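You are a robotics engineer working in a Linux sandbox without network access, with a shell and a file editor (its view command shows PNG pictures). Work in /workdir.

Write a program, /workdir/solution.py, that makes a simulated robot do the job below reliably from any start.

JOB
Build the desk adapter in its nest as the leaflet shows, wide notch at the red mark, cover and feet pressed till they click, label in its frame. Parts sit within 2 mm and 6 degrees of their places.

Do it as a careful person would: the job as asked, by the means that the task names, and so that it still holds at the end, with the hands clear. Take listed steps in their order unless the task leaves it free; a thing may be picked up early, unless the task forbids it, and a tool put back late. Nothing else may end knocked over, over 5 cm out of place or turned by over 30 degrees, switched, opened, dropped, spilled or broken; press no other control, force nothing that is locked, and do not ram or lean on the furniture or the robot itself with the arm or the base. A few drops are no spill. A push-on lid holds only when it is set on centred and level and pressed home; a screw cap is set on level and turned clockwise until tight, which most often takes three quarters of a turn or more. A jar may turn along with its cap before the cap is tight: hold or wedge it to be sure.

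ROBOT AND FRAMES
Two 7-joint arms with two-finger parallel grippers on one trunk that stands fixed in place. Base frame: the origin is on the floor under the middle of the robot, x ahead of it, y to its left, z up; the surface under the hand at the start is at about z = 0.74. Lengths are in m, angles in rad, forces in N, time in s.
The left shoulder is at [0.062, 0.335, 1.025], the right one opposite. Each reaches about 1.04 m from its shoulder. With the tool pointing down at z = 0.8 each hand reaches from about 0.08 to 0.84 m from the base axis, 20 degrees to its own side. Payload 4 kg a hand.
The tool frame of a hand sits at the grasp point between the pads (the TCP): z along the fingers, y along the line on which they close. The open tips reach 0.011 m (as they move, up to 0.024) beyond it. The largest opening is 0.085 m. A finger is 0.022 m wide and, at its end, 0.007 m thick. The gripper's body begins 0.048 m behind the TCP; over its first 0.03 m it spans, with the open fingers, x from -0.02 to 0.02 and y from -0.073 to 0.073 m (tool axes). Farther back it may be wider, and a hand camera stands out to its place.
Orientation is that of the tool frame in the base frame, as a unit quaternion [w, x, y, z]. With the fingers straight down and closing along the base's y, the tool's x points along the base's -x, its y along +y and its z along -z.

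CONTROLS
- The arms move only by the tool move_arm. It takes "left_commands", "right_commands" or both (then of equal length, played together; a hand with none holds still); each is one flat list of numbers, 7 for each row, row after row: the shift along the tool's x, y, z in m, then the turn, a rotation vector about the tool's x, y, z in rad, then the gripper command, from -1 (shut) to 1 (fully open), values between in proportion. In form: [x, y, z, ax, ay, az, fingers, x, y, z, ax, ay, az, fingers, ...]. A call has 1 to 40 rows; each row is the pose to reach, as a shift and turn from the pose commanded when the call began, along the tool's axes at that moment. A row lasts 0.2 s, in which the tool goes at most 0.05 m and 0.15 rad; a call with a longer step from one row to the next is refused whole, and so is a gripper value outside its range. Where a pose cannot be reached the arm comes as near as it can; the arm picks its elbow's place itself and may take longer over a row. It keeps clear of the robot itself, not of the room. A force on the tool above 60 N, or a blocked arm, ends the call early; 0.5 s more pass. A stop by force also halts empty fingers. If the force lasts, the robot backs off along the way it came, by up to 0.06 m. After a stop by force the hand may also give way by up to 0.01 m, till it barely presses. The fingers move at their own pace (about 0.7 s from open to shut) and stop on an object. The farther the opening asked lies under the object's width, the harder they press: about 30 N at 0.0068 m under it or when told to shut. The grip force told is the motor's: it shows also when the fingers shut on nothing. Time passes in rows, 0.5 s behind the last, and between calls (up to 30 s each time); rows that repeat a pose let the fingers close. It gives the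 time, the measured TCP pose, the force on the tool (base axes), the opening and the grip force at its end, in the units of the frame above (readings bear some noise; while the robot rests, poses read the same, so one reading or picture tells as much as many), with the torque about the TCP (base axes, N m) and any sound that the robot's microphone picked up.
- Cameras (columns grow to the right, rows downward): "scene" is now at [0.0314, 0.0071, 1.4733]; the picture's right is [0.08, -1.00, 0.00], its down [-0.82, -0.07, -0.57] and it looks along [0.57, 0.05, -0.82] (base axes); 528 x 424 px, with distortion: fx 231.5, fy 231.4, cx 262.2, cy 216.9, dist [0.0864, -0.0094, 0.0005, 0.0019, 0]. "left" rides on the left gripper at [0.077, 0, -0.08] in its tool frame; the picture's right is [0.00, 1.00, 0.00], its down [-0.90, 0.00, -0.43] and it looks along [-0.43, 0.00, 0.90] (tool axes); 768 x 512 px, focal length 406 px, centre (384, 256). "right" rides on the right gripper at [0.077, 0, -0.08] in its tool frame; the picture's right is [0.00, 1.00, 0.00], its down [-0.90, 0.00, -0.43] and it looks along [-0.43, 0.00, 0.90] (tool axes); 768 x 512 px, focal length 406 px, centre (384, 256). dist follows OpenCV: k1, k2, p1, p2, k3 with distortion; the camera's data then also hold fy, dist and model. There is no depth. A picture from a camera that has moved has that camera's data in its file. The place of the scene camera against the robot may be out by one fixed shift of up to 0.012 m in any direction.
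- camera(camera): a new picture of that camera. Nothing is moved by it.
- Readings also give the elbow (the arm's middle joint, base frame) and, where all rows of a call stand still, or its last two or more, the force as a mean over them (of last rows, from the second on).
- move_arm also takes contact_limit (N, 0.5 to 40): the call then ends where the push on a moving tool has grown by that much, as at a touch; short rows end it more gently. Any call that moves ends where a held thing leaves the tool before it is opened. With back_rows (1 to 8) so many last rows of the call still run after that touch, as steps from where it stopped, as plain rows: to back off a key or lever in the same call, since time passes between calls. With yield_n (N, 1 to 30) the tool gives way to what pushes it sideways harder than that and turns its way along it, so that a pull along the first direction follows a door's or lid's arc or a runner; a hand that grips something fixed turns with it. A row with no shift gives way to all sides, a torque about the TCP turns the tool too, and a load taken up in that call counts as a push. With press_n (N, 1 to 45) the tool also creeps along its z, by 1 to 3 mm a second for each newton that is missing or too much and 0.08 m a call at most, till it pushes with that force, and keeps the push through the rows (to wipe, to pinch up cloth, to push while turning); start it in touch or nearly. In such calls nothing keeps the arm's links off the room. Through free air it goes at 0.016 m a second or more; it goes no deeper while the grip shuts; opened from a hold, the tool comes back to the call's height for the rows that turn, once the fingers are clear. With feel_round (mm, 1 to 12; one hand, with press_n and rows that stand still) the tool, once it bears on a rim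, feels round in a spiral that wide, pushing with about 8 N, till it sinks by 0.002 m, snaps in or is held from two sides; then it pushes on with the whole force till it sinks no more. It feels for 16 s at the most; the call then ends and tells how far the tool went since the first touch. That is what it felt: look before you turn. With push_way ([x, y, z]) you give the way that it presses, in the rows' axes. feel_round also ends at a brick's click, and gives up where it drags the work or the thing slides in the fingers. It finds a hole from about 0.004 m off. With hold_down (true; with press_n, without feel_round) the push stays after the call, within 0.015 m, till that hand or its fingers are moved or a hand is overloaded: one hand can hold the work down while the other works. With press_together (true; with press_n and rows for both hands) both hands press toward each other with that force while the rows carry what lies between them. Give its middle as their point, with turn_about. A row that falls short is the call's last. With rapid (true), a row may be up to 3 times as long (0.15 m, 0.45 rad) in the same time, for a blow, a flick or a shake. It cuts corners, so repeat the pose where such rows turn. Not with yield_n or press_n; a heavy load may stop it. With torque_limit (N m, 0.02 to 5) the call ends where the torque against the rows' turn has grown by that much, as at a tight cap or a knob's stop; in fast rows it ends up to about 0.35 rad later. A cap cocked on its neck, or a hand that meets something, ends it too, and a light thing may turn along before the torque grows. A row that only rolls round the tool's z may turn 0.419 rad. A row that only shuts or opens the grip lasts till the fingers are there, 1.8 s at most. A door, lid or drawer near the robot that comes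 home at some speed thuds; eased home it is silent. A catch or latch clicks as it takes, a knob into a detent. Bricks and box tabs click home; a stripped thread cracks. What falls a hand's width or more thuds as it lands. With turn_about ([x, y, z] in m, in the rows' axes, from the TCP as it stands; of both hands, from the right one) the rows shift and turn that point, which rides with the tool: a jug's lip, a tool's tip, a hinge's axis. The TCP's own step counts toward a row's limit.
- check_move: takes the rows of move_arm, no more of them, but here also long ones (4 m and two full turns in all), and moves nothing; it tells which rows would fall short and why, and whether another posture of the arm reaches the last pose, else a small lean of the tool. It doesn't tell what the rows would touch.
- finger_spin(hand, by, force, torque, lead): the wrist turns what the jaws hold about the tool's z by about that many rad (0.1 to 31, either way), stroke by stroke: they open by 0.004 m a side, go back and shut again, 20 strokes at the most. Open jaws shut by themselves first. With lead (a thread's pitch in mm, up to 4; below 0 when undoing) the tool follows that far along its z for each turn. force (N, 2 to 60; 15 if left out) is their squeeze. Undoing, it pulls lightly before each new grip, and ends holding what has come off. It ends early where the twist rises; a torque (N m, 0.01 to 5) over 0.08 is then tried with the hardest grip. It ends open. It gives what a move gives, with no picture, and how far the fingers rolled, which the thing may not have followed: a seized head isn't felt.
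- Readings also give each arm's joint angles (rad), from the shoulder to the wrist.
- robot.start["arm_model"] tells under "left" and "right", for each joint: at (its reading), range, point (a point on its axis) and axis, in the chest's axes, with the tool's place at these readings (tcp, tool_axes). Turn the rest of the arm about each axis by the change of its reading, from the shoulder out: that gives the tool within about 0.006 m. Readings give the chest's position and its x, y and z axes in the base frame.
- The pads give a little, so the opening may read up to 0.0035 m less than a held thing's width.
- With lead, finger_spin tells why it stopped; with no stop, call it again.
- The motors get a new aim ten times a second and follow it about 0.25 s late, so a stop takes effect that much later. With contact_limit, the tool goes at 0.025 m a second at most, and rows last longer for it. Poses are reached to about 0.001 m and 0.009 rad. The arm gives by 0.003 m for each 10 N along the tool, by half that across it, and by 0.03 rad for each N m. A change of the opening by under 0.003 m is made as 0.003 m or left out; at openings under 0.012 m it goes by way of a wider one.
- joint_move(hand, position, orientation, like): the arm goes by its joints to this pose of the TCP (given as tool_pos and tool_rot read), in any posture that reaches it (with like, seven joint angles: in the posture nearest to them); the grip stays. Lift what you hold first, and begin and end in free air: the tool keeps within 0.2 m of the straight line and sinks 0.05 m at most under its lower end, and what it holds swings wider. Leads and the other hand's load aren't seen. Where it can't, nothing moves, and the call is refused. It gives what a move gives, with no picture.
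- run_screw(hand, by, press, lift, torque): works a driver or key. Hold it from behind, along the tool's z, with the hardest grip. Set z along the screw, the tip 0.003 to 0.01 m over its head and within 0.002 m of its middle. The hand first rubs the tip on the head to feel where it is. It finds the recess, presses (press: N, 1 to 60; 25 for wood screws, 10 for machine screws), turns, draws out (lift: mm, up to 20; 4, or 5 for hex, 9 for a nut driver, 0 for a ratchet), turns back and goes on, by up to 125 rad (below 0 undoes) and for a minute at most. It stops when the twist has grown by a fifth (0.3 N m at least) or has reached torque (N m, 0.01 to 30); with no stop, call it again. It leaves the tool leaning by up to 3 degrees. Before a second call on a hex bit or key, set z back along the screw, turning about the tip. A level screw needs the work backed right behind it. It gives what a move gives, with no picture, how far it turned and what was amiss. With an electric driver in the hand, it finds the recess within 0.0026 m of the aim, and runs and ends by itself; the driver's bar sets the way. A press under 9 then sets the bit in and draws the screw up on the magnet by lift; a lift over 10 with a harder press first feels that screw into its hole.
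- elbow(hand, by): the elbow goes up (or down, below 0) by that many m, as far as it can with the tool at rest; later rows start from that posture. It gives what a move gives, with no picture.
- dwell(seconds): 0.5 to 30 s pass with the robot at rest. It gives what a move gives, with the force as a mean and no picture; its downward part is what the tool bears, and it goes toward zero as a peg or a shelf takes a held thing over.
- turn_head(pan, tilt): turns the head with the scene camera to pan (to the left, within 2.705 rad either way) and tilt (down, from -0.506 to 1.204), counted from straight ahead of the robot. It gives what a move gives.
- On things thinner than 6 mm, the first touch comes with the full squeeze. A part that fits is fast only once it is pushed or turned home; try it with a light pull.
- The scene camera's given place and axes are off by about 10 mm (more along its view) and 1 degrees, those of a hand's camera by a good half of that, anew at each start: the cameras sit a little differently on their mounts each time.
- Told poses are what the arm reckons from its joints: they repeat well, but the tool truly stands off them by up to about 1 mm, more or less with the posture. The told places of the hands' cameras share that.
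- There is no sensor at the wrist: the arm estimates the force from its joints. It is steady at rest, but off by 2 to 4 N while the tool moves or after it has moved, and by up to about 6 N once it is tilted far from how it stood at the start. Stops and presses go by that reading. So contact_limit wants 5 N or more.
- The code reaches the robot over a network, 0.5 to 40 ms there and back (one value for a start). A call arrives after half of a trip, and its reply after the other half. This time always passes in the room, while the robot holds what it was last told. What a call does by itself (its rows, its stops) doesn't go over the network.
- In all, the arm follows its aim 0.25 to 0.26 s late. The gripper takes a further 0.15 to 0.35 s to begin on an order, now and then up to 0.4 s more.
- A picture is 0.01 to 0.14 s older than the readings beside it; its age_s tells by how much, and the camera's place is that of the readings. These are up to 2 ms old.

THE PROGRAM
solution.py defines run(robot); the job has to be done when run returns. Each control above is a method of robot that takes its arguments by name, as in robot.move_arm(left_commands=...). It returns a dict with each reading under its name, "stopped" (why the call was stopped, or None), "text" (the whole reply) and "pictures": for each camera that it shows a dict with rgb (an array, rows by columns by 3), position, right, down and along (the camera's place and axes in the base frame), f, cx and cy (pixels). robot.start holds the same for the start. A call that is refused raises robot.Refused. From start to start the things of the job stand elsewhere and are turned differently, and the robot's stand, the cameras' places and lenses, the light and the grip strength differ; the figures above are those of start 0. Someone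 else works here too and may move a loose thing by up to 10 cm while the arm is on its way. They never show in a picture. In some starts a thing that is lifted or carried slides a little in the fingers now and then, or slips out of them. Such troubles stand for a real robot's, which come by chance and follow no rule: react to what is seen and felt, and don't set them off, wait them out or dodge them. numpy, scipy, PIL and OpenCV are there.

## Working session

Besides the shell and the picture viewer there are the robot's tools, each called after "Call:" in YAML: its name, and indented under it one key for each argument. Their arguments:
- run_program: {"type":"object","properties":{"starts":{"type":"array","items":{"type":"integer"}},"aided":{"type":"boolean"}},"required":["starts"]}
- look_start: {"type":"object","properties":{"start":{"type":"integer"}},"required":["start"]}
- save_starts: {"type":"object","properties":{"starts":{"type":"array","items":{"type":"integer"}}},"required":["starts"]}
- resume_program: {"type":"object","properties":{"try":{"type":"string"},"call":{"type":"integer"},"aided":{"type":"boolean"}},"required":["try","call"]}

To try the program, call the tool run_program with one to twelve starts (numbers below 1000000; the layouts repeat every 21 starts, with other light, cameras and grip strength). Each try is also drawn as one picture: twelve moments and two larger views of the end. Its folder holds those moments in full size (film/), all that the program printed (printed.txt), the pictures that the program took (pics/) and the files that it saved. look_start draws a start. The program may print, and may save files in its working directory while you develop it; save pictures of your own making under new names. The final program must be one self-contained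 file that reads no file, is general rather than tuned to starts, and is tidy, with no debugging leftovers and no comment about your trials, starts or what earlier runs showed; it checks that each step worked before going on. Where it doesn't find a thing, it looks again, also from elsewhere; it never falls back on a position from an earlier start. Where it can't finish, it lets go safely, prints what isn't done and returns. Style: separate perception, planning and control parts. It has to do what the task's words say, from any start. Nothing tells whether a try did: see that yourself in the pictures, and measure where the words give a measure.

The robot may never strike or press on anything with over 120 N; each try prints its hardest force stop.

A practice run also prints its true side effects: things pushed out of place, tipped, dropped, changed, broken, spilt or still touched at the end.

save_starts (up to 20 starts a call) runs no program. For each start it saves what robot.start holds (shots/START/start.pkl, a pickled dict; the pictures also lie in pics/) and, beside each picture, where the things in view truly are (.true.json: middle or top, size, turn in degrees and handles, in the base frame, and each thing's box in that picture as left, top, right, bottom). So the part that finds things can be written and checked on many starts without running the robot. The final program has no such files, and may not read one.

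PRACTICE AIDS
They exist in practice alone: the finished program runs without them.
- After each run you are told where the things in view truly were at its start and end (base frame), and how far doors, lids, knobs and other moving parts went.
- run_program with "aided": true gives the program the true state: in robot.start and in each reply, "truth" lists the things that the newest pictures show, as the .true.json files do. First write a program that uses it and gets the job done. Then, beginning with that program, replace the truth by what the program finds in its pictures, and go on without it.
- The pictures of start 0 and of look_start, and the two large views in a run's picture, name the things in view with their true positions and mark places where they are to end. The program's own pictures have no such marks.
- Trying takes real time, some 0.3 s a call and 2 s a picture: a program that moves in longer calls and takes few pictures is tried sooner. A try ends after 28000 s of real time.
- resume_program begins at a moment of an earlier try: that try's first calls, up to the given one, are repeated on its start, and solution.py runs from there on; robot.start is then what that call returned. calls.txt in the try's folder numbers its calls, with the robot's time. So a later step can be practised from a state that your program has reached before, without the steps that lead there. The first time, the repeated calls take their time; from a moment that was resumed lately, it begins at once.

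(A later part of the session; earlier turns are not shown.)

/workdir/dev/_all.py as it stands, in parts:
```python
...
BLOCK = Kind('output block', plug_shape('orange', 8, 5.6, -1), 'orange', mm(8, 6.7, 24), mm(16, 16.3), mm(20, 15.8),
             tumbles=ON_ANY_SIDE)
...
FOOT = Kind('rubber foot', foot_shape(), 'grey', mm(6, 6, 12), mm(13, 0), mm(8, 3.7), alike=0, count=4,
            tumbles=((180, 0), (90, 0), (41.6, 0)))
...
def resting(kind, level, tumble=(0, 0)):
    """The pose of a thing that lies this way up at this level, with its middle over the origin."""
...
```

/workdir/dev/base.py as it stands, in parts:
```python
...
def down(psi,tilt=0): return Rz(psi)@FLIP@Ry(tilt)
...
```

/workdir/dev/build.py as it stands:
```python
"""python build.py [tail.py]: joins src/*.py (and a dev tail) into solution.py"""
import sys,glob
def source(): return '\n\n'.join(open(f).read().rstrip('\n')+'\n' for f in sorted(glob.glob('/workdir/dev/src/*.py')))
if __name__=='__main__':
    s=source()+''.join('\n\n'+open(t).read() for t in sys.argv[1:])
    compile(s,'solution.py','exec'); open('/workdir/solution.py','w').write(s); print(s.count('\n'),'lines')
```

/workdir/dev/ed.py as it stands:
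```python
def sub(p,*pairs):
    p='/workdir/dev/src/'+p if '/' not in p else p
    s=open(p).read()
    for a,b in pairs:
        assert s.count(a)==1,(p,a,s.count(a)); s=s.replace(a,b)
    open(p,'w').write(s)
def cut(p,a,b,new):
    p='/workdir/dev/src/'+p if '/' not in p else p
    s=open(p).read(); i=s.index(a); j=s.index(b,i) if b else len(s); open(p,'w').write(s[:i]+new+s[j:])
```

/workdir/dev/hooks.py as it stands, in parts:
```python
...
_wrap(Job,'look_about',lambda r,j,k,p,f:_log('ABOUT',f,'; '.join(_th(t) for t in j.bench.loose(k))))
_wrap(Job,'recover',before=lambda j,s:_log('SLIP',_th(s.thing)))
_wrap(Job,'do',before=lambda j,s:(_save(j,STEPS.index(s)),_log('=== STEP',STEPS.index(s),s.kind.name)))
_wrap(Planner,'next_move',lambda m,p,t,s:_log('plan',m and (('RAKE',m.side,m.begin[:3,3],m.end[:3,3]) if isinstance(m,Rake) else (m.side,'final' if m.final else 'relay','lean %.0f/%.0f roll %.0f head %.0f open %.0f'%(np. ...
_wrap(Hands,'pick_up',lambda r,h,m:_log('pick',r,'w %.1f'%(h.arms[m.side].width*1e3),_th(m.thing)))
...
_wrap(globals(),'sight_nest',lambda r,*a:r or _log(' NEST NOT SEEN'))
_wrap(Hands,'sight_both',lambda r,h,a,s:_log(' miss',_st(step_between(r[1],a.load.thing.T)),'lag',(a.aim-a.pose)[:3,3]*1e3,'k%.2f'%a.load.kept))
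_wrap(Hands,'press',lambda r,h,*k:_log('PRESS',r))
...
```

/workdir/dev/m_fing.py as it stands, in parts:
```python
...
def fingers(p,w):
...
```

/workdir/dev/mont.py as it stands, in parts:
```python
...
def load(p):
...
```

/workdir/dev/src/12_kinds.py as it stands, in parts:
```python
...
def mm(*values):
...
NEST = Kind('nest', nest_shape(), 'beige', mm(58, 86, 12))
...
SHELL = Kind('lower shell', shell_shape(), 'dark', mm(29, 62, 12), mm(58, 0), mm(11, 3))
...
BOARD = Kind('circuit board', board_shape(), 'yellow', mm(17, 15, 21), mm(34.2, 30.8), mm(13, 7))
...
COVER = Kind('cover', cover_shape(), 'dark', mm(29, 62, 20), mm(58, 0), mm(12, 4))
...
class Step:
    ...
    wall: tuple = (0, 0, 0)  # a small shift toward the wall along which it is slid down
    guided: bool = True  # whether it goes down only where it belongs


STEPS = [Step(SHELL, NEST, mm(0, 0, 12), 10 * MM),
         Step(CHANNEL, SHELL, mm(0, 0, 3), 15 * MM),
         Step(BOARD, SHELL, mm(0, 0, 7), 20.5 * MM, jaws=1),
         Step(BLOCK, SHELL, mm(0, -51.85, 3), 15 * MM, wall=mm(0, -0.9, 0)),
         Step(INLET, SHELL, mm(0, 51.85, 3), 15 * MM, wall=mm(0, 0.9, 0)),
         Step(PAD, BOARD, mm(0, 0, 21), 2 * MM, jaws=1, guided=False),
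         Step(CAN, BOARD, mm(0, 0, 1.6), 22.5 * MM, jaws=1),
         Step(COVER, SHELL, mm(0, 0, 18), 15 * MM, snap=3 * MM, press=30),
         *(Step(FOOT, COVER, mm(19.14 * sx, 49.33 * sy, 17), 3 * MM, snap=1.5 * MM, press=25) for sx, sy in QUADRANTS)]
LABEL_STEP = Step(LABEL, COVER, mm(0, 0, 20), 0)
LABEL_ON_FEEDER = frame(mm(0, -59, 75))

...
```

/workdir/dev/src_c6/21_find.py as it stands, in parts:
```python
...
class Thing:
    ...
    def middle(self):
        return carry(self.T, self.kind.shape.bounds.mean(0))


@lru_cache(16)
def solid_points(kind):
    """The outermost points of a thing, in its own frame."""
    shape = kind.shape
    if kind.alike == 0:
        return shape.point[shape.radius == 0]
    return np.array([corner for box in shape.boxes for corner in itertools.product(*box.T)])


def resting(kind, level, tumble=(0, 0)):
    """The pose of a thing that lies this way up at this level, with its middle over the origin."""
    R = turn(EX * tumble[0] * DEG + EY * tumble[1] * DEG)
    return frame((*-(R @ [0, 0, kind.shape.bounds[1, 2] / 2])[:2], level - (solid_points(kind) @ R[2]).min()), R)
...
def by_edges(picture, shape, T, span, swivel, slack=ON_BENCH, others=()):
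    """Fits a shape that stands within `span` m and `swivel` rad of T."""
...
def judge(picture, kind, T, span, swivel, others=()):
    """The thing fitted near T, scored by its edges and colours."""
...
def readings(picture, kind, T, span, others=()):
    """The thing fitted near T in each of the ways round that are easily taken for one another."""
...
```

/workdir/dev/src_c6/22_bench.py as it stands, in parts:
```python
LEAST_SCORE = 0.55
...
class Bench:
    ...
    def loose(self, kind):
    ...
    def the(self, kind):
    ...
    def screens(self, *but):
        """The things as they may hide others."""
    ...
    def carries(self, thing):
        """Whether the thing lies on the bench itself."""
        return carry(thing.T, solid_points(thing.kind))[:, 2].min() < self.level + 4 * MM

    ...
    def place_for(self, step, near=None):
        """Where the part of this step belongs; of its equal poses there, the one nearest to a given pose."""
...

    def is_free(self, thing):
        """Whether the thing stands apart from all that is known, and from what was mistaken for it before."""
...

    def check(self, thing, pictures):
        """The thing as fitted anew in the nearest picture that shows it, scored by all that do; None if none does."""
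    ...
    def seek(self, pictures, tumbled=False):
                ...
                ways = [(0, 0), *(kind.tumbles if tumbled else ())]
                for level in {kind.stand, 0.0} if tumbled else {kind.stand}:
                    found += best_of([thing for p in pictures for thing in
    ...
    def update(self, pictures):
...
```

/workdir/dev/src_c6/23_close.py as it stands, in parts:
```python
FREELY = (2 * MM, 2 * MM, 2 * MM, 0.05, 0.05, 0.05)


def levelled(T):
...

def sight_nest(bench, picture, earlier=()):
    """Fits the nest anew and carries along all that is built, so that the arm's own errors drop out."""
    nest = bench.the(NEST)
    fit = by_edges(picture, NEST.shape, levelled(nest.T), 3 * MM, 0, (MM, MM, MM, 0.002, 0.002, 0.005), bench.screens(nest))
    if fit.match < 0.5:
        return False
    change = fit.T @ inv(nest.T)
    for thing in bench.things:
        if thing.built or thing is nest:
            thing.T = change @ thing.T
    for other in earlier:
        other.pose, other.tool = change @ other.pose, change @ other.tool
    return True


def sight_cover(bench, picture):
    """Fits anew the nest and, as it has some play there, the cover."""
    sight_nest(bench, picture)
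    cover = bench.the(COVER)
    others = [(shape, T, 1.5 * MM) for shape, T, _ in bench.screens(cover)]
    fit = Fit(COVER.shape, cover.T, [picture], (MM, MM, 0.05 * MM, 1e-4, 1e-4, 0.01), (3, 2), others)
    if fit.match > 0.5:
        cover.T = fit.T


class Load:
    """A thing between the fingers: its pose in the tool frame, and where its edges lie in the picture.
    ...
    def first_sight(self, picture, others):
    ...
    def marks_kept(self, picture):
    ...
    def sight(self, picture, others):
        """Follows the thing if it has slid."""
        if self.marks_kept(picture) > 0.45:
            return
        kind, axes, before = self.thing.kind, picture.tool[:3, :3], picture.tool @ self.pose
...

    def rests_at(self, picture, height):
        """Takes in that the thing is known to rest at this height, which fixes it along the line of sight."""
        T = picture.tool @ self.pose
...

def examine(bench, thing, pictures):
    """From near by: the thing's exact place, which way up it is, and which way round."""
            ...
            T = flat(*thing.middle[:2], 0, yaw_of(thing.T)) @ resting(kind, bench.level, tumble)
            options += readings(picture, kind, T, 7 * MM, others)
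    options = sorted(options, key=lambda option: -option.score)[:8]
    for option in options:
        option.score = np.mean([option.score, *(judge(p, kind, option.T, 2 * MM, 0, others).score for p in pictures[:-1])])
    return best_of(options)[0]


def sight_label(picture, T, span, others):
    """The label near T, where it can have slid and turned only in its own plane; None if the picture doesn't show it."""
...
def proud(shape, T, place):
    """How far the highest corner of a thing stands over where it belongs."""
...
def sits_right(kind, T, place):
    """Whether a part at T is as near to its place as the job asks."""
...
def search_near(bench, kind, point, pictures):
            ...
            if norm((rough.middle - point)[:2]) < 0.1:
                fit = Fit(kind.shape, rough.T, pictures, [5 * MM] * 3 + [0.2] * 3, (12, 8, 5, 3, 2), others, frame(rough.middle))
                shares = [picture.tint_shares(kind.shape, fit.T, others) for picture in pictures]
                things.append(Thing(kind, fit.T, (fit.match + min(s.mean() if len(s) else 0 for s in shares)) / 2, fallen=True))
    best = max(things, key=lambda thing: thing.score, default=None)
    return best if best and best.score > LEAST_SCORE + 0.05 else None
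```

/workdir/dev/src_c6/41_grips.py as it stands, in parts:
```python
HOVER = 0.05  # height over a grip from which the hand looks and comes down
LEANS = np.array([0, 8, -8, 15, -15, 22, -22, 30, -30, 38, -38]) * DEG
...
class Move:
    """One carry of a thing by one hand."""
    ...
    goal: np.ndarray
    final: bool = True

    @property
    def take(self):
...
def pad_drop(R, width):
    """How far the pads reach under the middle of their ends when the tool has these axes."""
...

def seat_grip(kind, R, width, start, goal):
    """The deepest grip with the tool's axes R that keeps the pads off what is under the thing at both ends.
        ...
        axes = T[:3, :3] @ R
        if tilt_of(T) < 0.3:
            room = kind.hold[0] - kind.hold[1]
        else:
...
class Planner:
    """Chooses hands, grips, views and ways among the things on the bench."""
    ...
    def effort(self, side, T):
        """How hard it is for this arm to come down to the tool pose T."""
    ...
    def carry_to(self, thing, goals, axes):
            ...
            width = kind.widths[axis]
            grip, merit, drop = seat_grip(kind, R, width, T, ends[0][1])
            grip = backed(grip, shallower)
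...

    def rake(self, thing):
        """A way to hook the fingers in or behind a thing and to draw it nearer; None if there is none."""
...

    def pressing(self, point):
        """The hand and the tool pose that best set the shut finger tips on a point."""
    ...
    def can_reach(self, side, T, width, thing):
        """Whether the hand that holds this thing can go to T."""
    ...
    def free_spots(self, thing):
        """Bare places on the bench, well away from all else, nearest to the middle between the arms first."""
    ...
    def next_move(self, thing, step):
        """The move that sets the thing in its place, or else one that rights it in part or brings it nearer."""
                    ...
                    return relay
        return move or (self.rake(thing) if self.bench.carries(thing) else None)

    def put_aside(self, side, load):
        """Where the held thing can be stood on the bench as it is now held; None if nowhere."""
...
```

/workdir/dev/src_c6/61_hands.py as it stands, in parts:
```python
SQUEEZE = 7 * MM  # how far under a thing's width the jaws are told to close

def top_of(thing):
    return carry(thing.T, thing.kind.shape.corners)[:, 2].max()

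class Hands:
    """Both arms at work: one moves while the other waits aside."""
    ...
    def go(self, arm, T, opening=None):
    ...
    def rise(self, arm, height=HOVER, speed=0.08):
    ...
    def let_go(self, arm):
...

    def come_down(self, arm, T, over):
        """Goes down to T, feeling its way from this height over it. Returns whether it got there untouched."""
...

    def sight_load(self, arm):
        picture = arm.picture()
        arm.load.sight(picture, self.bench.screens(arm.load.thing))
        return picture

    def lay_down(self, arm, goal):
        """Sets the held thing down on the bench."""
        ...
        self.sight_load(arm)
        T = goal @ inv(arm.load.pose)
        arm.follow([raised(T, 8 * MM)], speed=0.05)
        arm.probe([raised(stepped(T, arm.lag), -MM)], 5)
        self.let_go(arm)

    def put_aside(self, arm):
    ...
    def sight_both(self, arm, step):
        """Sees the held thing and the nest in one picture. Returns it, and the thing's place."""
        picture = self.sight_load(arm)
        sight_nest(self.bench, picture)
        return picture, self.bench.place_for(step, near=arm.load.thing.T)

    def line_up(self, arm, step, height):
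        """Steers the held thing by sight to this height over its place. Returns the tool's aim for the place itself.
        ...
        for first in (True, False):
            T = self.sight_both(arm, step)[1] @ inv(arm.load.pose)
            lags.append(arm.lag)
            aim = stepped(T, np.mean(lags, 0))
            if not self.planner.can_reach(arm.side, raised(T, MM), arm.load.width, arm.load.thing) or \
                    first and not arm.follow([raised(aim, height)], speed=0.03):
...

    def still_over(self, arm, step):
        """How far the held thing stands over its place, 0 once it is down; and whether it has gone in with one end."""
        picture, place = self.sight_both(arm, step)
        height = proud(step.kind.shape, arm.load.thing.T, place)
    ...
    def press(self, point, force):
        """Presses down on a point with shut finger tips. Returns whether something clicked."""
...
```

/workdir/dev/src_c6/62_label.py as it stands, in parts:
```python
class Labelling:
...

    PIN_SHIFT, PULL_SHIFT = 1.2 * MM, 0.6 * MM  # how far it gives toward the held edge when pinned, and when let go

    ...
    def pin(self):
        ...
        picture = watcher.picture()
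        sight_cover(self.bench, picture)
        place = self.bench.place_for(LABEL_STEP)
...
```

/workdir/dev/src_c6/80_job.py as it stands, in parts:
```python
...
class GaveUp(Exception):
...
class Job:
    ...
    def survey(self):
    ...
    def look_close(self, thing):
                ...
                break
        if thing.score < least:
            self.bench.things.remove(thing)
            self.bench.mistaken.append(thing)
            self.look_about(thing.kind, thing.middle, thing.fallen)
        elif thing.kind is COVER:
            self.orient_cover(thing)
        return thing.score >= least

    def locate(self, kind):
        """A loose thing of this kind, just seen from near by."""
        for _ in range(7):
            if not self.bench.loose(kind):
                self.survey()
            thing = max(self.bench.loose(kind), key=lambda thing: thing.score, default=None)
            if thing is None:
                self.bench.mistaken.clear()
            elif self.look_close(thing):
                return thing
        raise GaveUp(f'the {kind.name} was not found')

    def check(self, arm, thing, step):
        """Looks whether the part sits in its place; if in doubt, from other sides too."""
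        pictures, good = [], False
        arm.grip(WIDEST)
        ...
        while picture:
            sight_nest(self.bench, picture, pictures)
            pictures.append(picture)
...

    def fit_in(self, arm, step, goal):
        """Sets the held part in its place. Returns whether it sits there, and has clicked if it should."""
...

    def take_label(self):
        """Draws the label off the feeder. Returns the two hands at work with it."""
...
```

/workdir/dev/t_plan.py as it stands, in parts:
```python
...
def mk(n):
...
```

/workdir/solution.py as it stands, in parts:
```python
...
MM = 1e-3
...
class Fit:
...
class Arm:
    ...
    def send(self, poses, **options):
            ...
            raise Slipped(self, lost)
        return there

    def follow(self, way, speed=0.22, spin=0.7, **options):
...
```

```bash
cd /workdir/dev
python - <<'E'
from ed import *
# ---- kinds
sub('12_kinds.py',
("    guided: bool = True  # whether it goes down only where it belongs\n",
 "    guided: bool = True  # whether it goes down only where it belongs\n    spare: float = 2.2 * MM  # how far over where it rests it may be let go\n"),
("2 * MM, jaws=1, guided=False)","3 * MM, jaws=1, guided=False, spare=4.5 * MM)"),
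("snap=3 * MM, press=30","snap=1.5 * MM, press=30"),
("LABEL_ON_FEEDER =","STEP_OF = {step.kind: step for step in (*STEPS, LABEL_STEP)}\nLABEL_ON_FEEDER ="))
# ---- thing
sub('21_find.py',
("""        return carry(self.T, self.kind.shape.bounds.mean(0))

""","""        return carry(self.T, self.kind.shape.bounds.mean(0))

    @property
    def points(self):
        return carry(self.T, solid_points(self.kind))

    @property
    def bottom(self):
        return self.points[:, 2].min()

    @property
    def top(self):
        return self.points[:, 2].max()

"""))
# ---- bench
sub('22_bench.py',
("return carry(thing.T, solid_points(thing.kind))[:, 2].min() < self.level + 4 * MM","return thing.bottom < self.level + 4 * MM"),
("    def is_free(self, thing):",'''    def shift(self, base, T):
        """Takes in that a thing stands at T, with all that is built on it."""
        change, base.T = T @ inv(base.T), T
        for thing in self.things:
            if thing.built and STEP_OF[thing.kind].base is base.kind:
                self.shift(thing, change @ thing.T)

    def is_double(self, thing):
        """Whether another of its kind is known to stand in the thing's place."""
        return any(t is not thing and t.kind is thing.kind and norm(t.middle - thing.middle) < 8 * MM for t in self.things)

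    def is_free(self, thing):'''),
("for level in {kind.stand, 0.0} if tumbled else {kind.stand}:","for level in {kind.stand, 0.0}:"))
# ---- close
cut('23_close.py','def sight_nest','class Load','''def sight_nest(bench, picture, earlier=()):
    """Fits the nest anew and carries along all that is built, so that the arm's own errors drop out."""
    nest = bench.the(NEST)
    fit = by_edges(picture, NEST.shape, levelled(nest.T), 3 * MM, 0, (MM, MM, MM, 0.002, 0.002, 0.005), bench.screens(nest))
    if fit.match < 0.5:
        return False
    change = fit.T @ inv(nest.T)
    bench.shift(nest, fit.T)
    for other in earlier:
        other.pose, other.tool = change @ other.pose, change @ other.tool
    return True


def sight_work(bench, picture, earlier=()):
    """Fits anew the nest and the parts in it that take others, since each has some play in its place."""
    sight_nest(bench, picture, earlier)
    bases = [thing for thing in map(bench.the, (SHELL, BOARD, COVER)) if thing and thing.built]
    for base in bases[2:] or bases:
        others = [(shape, T, 1.5 * MM) for shape, T, _ in bench.screens(base)]
        fit = Fit(base.kind.shape, base.T, [picture], IN_PLACE, (5, 3, 2), others, expected=bench.place_for(STEP_OF[base.kind]))
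        if fit.match > 0.55 and len(fit.shares) > 120:
            bench.shift(base, fit.T)


''')
sub('23_close.py',("FREELY = (2 * MM, 2 * MM, 2 * MM, 0.05, 0.05, 0.05)\n","FREELY = (2 * MM, 2 * MM, 2 * MM, 0.05, 0.05, 0.05)\nIN_PLACE = (MM, MM, 0.005 * MM, 1e-4, 1e-4, 0.015)\n"),
("        if self.marks_kept(picture) > 0.45:\n","        if self.marks is None or self.marks_kept(picture) > 0.45:\n"),
("""            options += readings(picture, kind, T, 7 * MM, others)
""","""            options += readings(picture, kind, T, 7 * MM, others)
    elif thing.fallen:
        options += readings(picture, kind, fit_freely(thing, pictures, others).T, 2 * MM, others)
    elif kind.stand:
        ray = thing.T[:3, 3] - picture.eye
        options = [option for height in (0, kind.stand) for option in
                   readings(picture, kind, frame(ray * (bench.level + height - thing.T[2, 3]) / ray[2]) @ thing.T, 12 * MM, others)]
"""),
("def examine(",'''def fit_freely(thing, pictures, others):
    return Fit(thing.kind.shape, thing.T, pictures, [5 * MM] * 3 + [0.2] * 3, (12, 8, 5, 3, 2), others, frame(thing.middle))


def examine('''),
("                fit = Fit(kind.shape, rough.T, pictures, [5 * MM] * 3 + [0.2] * 3, (12, 8, 5, 3, 2), others, frame(rough.middle))\n","                fit = fit_freely(rough, pictures, others)\n"),
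("    best = max(things, key=lambda thing: thing.score, default=None)\n","    best = max((thing for thing in things if not bench.is_double(thing)), key=lambda thing: thing.score, default=None)\n"))
cut('23_close.py','\n    def rests_at','\n\ndef fit_freely','')
sub('62_label.py',("            sight_cover(bench, picture)","            sight_work(bench, picture)"),("sight_cover(self.bench, picture)","sight_work(self.bench, picture)"),("1.2 * MM, 0.6 * MM","0.2 * MM, 0.6 * MM"))
# ---- planner
sub('41_grips.py',
("    final: bool = True\n","    final: bool = True\n    rough: bool = False  # whether the thing may turn in the jaws as they close\n"),
("def seat_grip(kind, R, width, start, goal):","def seat_grip(kind, R, width, start, goal, level):"),
("        if tilt_of(T) < 0.3:\n            room = kind.hold[0]","        if tilt_of(T) < 0.3 and T[2, 3] > level + kind.stand - 3.5 * MM:\n            room = kind.hold[0]"),
("seat_grip(kind, R, width, T, ends[0][1])","seat_grip(kind, R, width, T, ends[0][1], self.bench.level)"),
("    def rake(self, thing):",'''    def rough_grips(self, thing):
        """Hands and tool poses that close on a small thing from any side, each with its cost and the width to span."""
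        points, height = thing.points, max(thing.bottom + 0.7 * MM, thing.top - 0.014)
        for side, heading, lean in itertools.product(self.linkages, np.arange(24) * 15 * DEG, LEANS):
            R = hand_axes(heading, lean)
            across = (points - thing.middle) @ R[:, 1]
            width, centre = np.ptp(across), thing.middle + (across.max() + across.min()) / 2 * R[:, 1]
            take = backed(frame((*centre[:2], height + pad_drop(R, width)), R), tip_beyond(width) + MM)
            cost = self.effort(side, take) + width / (5 * MM)
            if cost < np.inf and width < 0.06:
                for aside, higher in itertools.product(np.array([0, 0.2, -0.2, 0.4, -0.4]) * min(width, 0.025), mm(0, 1.5, 3)):
                    shift = turn(EZ * heading) @ [aside, 0, higher]
                    yield cost + (abs(aside) + 2 * higher) / (4 * MM), side, frame(shift) @ take, width

    def retrieve(self, thing):
        """A move that takes a small thing out of a tight or awkward place to a free spot; None if there is none."""
        lying = frame(-thing.middle * [1, 1, 0] - thing.bottom * EZ) @ thing.T
        goals = [flat(*spot, k * np.pi / 4) @ lying for spot in self.free_spots(thing) for k in range(8)]
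        best = np.inf, None
        for cost, side, take, width in sorted(self.rough_grips(thing), key=lambda option: option[0]):
            if cost >= best[0]:
                break
            room, grip = min(self.room(take, opening, thing) for opening in (width + 7 * MM, width)), inv(thing.T) @ take
            cost += max(0, 3 * MM - room) / MM
            if room > 0.3 * MM and cost < best[0]:
                reached = [goal for goal in goals if self.can_reach(side, goal @ grip, width + 7 * MM, thing)]
                if reached:
                    goal = min(reached, key=lambda goal: self.effort(side, goal @ grip))
                    best = cost, Move(side, thing, thing.T, grip, width, width + 7 * MM, goal, final=False, rough=True)
        return best[1]

    def rake(self, thing):'''),
("return move or (self.rake(thing) if self.bench.carries(thing) else None)","return move or self.retrieve(thing) or (self.rake(thing) if self.bench.carries(thing) else None)"))
# ---- hands
cut('61_hands.py','def top_of','class Hands','')
cut('61_hands.py','    def come_down','    def rake','''    def come_down(self, arm, T, over, sink=0.0):
        """Goes down to T, or up to `sink` lower, feeling its way from this height over it. Returns whether it got there."""
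        arm.follow([raised(T, over)], speed=0.08)
        if not arm.probe([raised(stepped(T, arm.lag), -sink)], 7, 0.015 if sink else 0.025):
            return arm.pose[2, 3] < T[2, 3] + 1.5 * MM
        if gap_between(arm.pose, T)[0] > MM and not sink:
            arm.follow([stepped(T, arm.lag)])
        return True

    def reach_for(self, arm, move):
        """Comes down round the thing, after a last look at it. Returns whether it is between the open fingers."""
        thing, bench = move.thing, self.bench
        self.go(arm, arm.linkage.within(raised(move.take, HOVER)), move.opening)
        picture = arm.picture()
        bench.update([picture])
        seen = judge(picture, thing.kind, move.start, 5 * MM, 0.1 if thing.kind.alike else 0, bench.screens(thing))
        if thing not in bench.things or seen.score < LEAST_SCORE - 0.1 or gap_between(seen.T, move.start)[0] > 6 * MM:
            return False
        thing.T = move.start = seen.T
        if self.planner.room(move.take, move.opening, thing) < -MM:
            return False
        tips = balls_at(move.take, hand_balls(round(move.width, 3)))[:, 2].min()
        sink = tips - thing.bottom + 2.5 * MM if thing.top - tips < 4 * MM else 0.0  # a thin thing needs the tips right down
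        if not self.come_down(arm, move.take, max(0.01, thing.top + 0.03 - move.take[2, 3]), sink):
            self.rise(arm)
            return False
        return True

    def pick_up(self, move):
        """Grips the thing and lifts it. Returns whether it has it."""
        arm = self.arms[move.side]
        if not self.reach_for(arm, move):
            return False
        arm.grip(0.0 if move.rough else move.width - SQUEEZE)
        width = max(arm.width + 1.5 * MM, 7 * MM) if move.rough else move.width
        if not arm.holds(width):
            self.let_go(arm)
            return False
        picture = arm.picture()
        arm.load = Load(move.thing, width, frame(step_between(arm.pose, move.take)[:3] * [1, 0, 1]) @ inv(move.grip))
        if not move.rough:
            arm.load.first_sight(picture, self.bench.screens(move.thing))
        self.rise(arm, 0.015, 0.05)
        return True

''')
sub('61_hands.py',
("""        T = goal @ inv(arm.load.pose)
        arm.follow([raised(T, 8 * MM)], speed=0.05)
        arm.probe([raised(stepped(T, arm.lag), -MM)], 5)
        self.let_go(arm)
""","""        thing, T = arm.load.thing, goal @ inv(arm.load.pose)
        arm.follow([raised(T, 8 * MM)], speed=0.05)
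        arm.probe([raised(stepped(T, arm.lag), -2 * MM)], 5)
        self.let_go(arm)
        thing.T = raised(thing.T, self.bench.level - thing.bottom)
"""),
("        sight_nest(self.bench, picture)\n","        sight_work(self.bench, picture)\n"),
("raised(T, MM), arm.load.width","raised(T, step.spare), arm.load.width"))
cut('61_hands.py','    def still_over','    def press','''    def still_over(self, arm, step, spare):
        """How far the held thing stands over its place, 0 once that is under `spare` or it has clicked;
        whether it has gone in with one end; and how far it stands aside."""
        place = self.sight_both(arm, step)[1]
        height, off = proud(step.kind.shape, arm.load.thing.T, place), (arm.load.thing.T - place)[:3, 3]
        return 0.0 if arm.clicked or height < spare else height, height > off[2] + 1.5 * MM, norm(off[:2])

    def lower_in(self, arm, step):
        """Lowers the held thing and pushes it home. Where it catches, lifts it a little to aim anew, or feels round.

        Returns whether it is down.
        """
        wall = self.bench.the(step.base).T[:3, :3] @ step.wall
        course = [(step.entry + 2 * MM, -wall), (step.entry - MM, -wall), (step.entry / 2, wall), (-2 * MM, 0 * wall)]
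        height, spare = step.entry + 4 * MM, step.snap + step.spare
        for attempt in range(6):
            aim = self.line_up(arm, step, height + 3 * MM)
            if aim is None:
                return False
            arm.probe([frame(shift + EZ * z) @ aim for z, shift in course if z < height], 7, 0.01)
            height, leans, aside = self.still_over(arm, step, spare)
            if not step.guided and aside > (0.8 + 0.15 * attempt) * MM:
                height = max(height, spare / 2)
            for _ in range(2):
                if height and step.guided and (attempt or leans):
                    arm.feel_in(2, 13)
                    height = self.still_over(arm, step, spare)[0]
            if step.press and not height and not arm.clicked:
                arm.push(step.press)
                height = 0.0 if arm.clicked else self.still_over(arm, step, 1.2 * MM)[0]
                spare = min(spare, height - 0.5 * MM)
            if not height:
                return True
            self.rise(arm, 3 * MM, 0.03)
        return False

    def set_in(self, arm, step, goal):
        """Sets the held thing in its place and lets go. Returns False, still holding it, if it won't go down."""
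        arm.clicked = False
        if not self.go(arm, raised(goal @ inv(arm.load.pose), step.entry + 0.015)) or not self.lower_in(arm, step):
            self.rise(arm, step.entry + 0.01, 0.03)
            return False
        self.let_go(arm)
        return True

''')
sub('61_hands.py',("""    def sight_load(self, arm):
        picture = arm.picture()
        arm.load.sight(picture, self.bench.screens(arm.load.thing))
        return picture
""","""    def sight_load(self, arm):
        picture = arm.picture()
        arm.load.sight(picture, self.bench.screens(arm.load.thing))
        return picture
"""),
('''Returns it, and the thing's place."""
        picture = self.sight_load(arm)
        sight_work(self.bench, picture)
        return picture, self.bench''','''Returns the thing's place."""
        sight_work(self.bench, self.sight_load(arm))
        return self.bench'''),
("self.sight_both(arm, step)[1] @","self.sight_both(arm, step) @"),("place = self.sight_both(arm, step)[1]","place = self.sight_both(arm, step)"))
# ---- job
sub('80_job.py',
("        if thing.score < least:\n            self.bench.things","        there = thing.score >= least and not self.bench.is_double(thing)\n        if not there:\n            self.bench.things"),
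("self.look_about(thing.kind, thing.middle, thing.fallen)","self.look_about(thing.kind, thing.middle, thing.fallen or not self.bench.carries(thing))"),
("        return thing.score >= least\n","        return there\n"),
("            sight_nest(self.bench, picture, pictures)","            sight_work(self.bench, picture, pictures)"))
cut('80_job.py','    def locate','    def check','''    def locate(self, kind):
        """A loose thing of this kind, just seen from near by; first any that lies on the work."""
        bench = self.bench
        for _ in range(7):
            if not bench.loose(kind):
                self.survey()
            if not bench.loose(kind):
                bench.mistaken.clear()
                self.look_about(kind, bench.the(NEST).middle, True)
            thing = max(bench.loose(kind), key=lambda thing: (not bench.carries(thing), thing.score), default=None)
            if thing and self.look_close(thing):
                return thing
        raise GaveUp(f'the {kind.name} was not found')

''')
cut('80_job.py','    def fit_in','    def take_label','''    def is_home(self, thing, step):
        return sits_right(thing.kind, raised(thing.T, -step.snap), self.bench.place_for(step, thing.T))

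    def confirm(self, thing, step, clicked):
        """Whether a part that was let go sits in its place. One that still has to click is pressed first."""
        good = self.check(self.hands.last, thing, step)
        for harder in (10, 15):
            if step.press and not clicked and self.is_home(thing, step):
                clicked = self.hands.press(carry(thing.T, EZ * thing.kind.shape.bounds[1, 2]), step.press + harder)
                good = self.check(self.hands.last, thing, step)
        if step.press:
            return clicked or good and proud(thing.kind.shape, thing.T, self.bench.place_for(step, thing.T)) < MM
        return good

    def carry_out(self, move, step):
        """Makes one move toward a step. Returns whether the step is done."""
        hands, arm, thing = self.hands, self.hands.arms[move.side], move.thing
        if isinstance(move, Rake):
            hands.rake(move)
            self.find_again(thing, False)
        elif not hands.pick_up(move):
            if thing not in self.bench.things:
                self.look_about(thing.kind, thing.middle, thing.fallen)
        elif not move.final:
            hands.lay_down(arm, move.goal)
            thing.fallen |= tilt_of(move.goal) > 0.3
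            if move.rough:
                self.find_again(thing, True)
        elif hands.set_in(arm, step, move.goal):
            thing.fallen = True
            return self.confirm(thing, step, arm.clicked)
        else:
            hands.put_aside(arm)
        return False

    def find_again(self, thing, fallen):
        self.bench.things.remove(thing)
        self.look_about(thing.kind, thing.middle, fallen)

    def advance(self, thing, step):
        """Does the next thing that brings this part to its place. Returns whether it is there."""
        if self.is_home(thing, step) and self.confirm(thing, step, False):
            return True
        move = self.hands.planner.next_move(thing, step)
        try:
            return bool(move) and self.carry_out(move, step)
        except Slipped as slip:
            self.hands.rise(slip.arm)
            self.find_again(slip.thing, True)
            return False

    def do(self, step):
        for attempt in range(14):
            if attempt % 5 == 4:
                self.survey()
            thing = self.locate(step.kind)
            if self.advance(thing, step):
                thing.built = True
                return
        raise GaveUp(f'the {step.kind.name} could not be set in')

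''')
sub('/workdir/dev/tail.py',("_wrap(Job,'recover',before=lambda j,s:_log('SLIP',_th(s.thing)))","_wrap(Slipped,'__init__',before=lambda s,a,t:_log('SLIP',_th(t)))"),
("'final' if m.final else 'relay'","'final' if m.final else 'ROUGH' if m.rough else 'relay'"))
sub('/workdir/dev/hooks.py',("step_between(r[1],a.load.thing.T)","step_between(r,a.load.thing.T)"),
("'k%.2f'%a.load.kept)","'k%.2f'%a.load.kept,'base',_st(step_between(h.bench.the(NEST).T,h.bench.the(s.base).T))[[0,1,5]])"))
E
python build.py tail.py hooks.py m1.py; cat lib.py t_plan.py | head -50; python -m pyflakes /workdir/solution.py 2>&1 | head
```

```text
2443 lines
"""dev: all of src in this namespace"""
import sys,pickle,glob,json,os,time
sys.path.insert(0,'/workdir/dev')
import build as _b
exec(compile(_b.source(),'/workdir/dev/_all.py','exec')); open('/workdir/dev/_all.py','w').write(_b.source())
from mont import mont
np.set_printoptions(precision=3,suppress=True,linewidth=170)
def toolpose(c):
    u,_,vt=np.linalg.svd(np.stack([c['right'],c['down'],c['along']],1)); return frame(c['position'],u@vt)@inv(MOUNT)
def overlay(p,items,s=3,gamma=0.7,pad=15,others=(),box=None):
    E=[p.edges(sh,T,others) for sh,T in items]; U=np.concatenate([e[2] for e in E])
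    if box: lo,hi=np.array(box[:2]),np.array(box[2:])
    else: lo=np.maximum(U.min(0)-pad,0).astype(int); hi=np.minimum(U.max(0)+pad,p.size).astype(int)
    im=cv2.resize((255*(p.rgb[lo[1]:hi[1],lo[0]:hi[0]]/255.)**gamma).astype('u1'),None,fx=s,fy=s,interpolation=cv2.INTER_CUBIC)
    for e,col in zip(E,itertools.cycle([(255,0,0),(0,255,255),(255,0,255),(255,255,0)])):
        for u in e[2]: cv2.circle(im,tuple((((u-lo+0.5)*s-0.5)*16).astype(int).tolist()),12,col,-1,cv2.LINE_AA,4)
    return im
from data import *
W=pickle.load(open('layouts.pk','rb')); K={k.name:k for k in list(NAMES.values())+[NEST]}
def mk(n):
    P=startpics(n); b=Bench(); b.fixtures=find_leaflet(P,0.74)+find_trays(P,0.74); b.bare=seen_from_above(P,['mat'],b.cells)
    b.bare[(b.cells[...,0]>0.31)&(b.cells[...,0]<0.5)&(abs(b.cells[...,1]-W[n][0][1][1,3])<0.38)]=1
    b.things=[Thing(K[nm],T) for nm,T in W[n] if nm!='label']; b.the(NEST).T[2,3]=0.74
    s=pickle.load(open(f'/workdir/shots/{n}/start.pkl','rb'))
    return b,Planner(b,{k:Linkage(s,k) for k in('left','right')})
if __name__=='__main__':
  for n in [int(a) for a in sys.argv[1:]] or range(21):
    b,pl=mk(n); out=[]; t0=time.time()
    for st in STEPS:
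        if not b.loose(st.kind): continue
        th=b.loose(st.kind)[0]; o=st.kind.name.split()[-1][:4]
        for i in range(5):
            m=pl.next_move(th,st)
            if m is None: o+=' NONE'; break
            if isinstance(m,Rake): o+=' RAKE%s%d'%(m.side[0],np.arcsin(m.begin[2,0])/DEG); th.T=m.end@inv(m.begin)@th.T; continue
            l=lambda T: int(round(np.arcsin(T[2,0])/DEG))
            o+=' %s%d'%(m.side[0].upper(),l(m.take))+('/%d'%l(m.goal@m.grip) if abs(l(m.take)-l(m.goal@m.grip))>2 else '')+('r%d'%round(np.arcsin(m.take[2,1])/DEG) if abs(m.take[2,1])>0.05 else '')+('' if m.opening-m.width>0.015 else 'o%d'%round((m.opening-m.width)*1e3))+('' if m.final else '>')
            th.T=m.goal
            if m.final: break
        th.T=b.place_for(st); th.built=True; out.append(o)
    print(n,'t%.0f'%(time.time()-t0),' | '.join(out),flush=True)
python3.13: No module named pyflakesTraceback (most recent call last):
  File "<stdin>", line 335, in <module>
  File "/workdir/dev/ed.py", line 5, in sub
    assert s.count(a)==1,(p,a,s.count(a)); s=s.replace(a,b)
           ^^^^^^^^^^^^^
AssertionError: ('/workdir/dev/tail.py', "_wrap(Job,'recover',before=lambda j,s:_log('SLIP',_th(s.thing)))", 0)
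```

```bash
cd /workdir/dev; python - <<'E'
from ed import *
sub('/workdir/dev/hooks.py',("_wrap(Job,'recover',before=lambda j,s:_log('SLIP',_th(s.thing)))","_wrap(Slipped,'__init__',before=lambda s,a,t:_log('SLIP',_th(t)))"),
("'final' if m.final else 'relay'","'final' if m.final else 'ROUGH' if m.rough else 'relay'"),
("step_between(r[1],a.load.thing.T)","step_between(r,a.load.thing.T)"),
("'k%.2f'%a.load.kept)","'k%.2f'%a.load.kept,'base',_st(step_between(h.bench.the(NEST).T,h.bench.the(s.base).T))[[0,1,5]])"))
E
python build.py tail.py hooks.py m1.py; cat > t14.py <<'E'
from t_plan import *
def show(m): return m and ('RAKE' if isinstance(m,Rake) else '%s %s lean %.0f w %.1f'%(m.side,'final' if m.final else 'ROUGH' if m.rough else 'relay',np.arcsin(m.take[2,0])/DEG,m.width*1e3))
def case(n,si,T):
    b,pl=mk(n)
    for st in STEPS[:si]:
        th=b.loose(st.kind)[0]; th.T=b.place_for(st); th.built=True
    th=b.loose(STEPS[si].kind)[0]; th.T=T(b); t0=time.time(); m=pl.next_move(th,STEPS[si]); print(n,si,show(m),'%.1f s'%(time.time()-t0),flush=True)
case(3,5,lambda b:flat(.675,.1319,.7515,31*DEG))
case(17,5,lambda b:flat(.4813,.0141,.7395,0))
case(1,11,lambda b:flat(.807,-.070,0,49*DEG)@resting(FOOT,.74,(90,0)))
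for y in (0,30,60,90): case(1,11,lambda b:b.the(NEST).T@flat(.038,0,0,y*DEG)@resting(FOOT,.012,(90,0)))
case(1,11,lambda b:b.the(NEST).T@flat(.048,0.05,0,0)@resting(FOOT,.012,(90,0)))
case(1,3,lambda b:b.the(NEST).T@flat(.044,0.0,0,0.6)@resting(BLOCK,.012,(90,0)))
E
python t14.py
```

```text
2443 lines
3 5 left ROUGH lean -22 w 23.4 16.3 s
17 5 left final lean 0 w 24.0 0.4 s
1 11 right ROUGH lean 22 w 12.5 9.4 s
1 11 right ROUGH lean 22 w 12.0 13.9 s
1 11 right ROUGH lean 15 w 14.0 15.6 s
1 11 right ROUGH lean 15 w 14.5 15.7 s
1 11 right relay lean 20 w 13.0 4.8 s
1 11 right ROUGH lean 22 w 12.0 12.5 s
1 3 left relay lean -30 w 16.0 3.1 s
```

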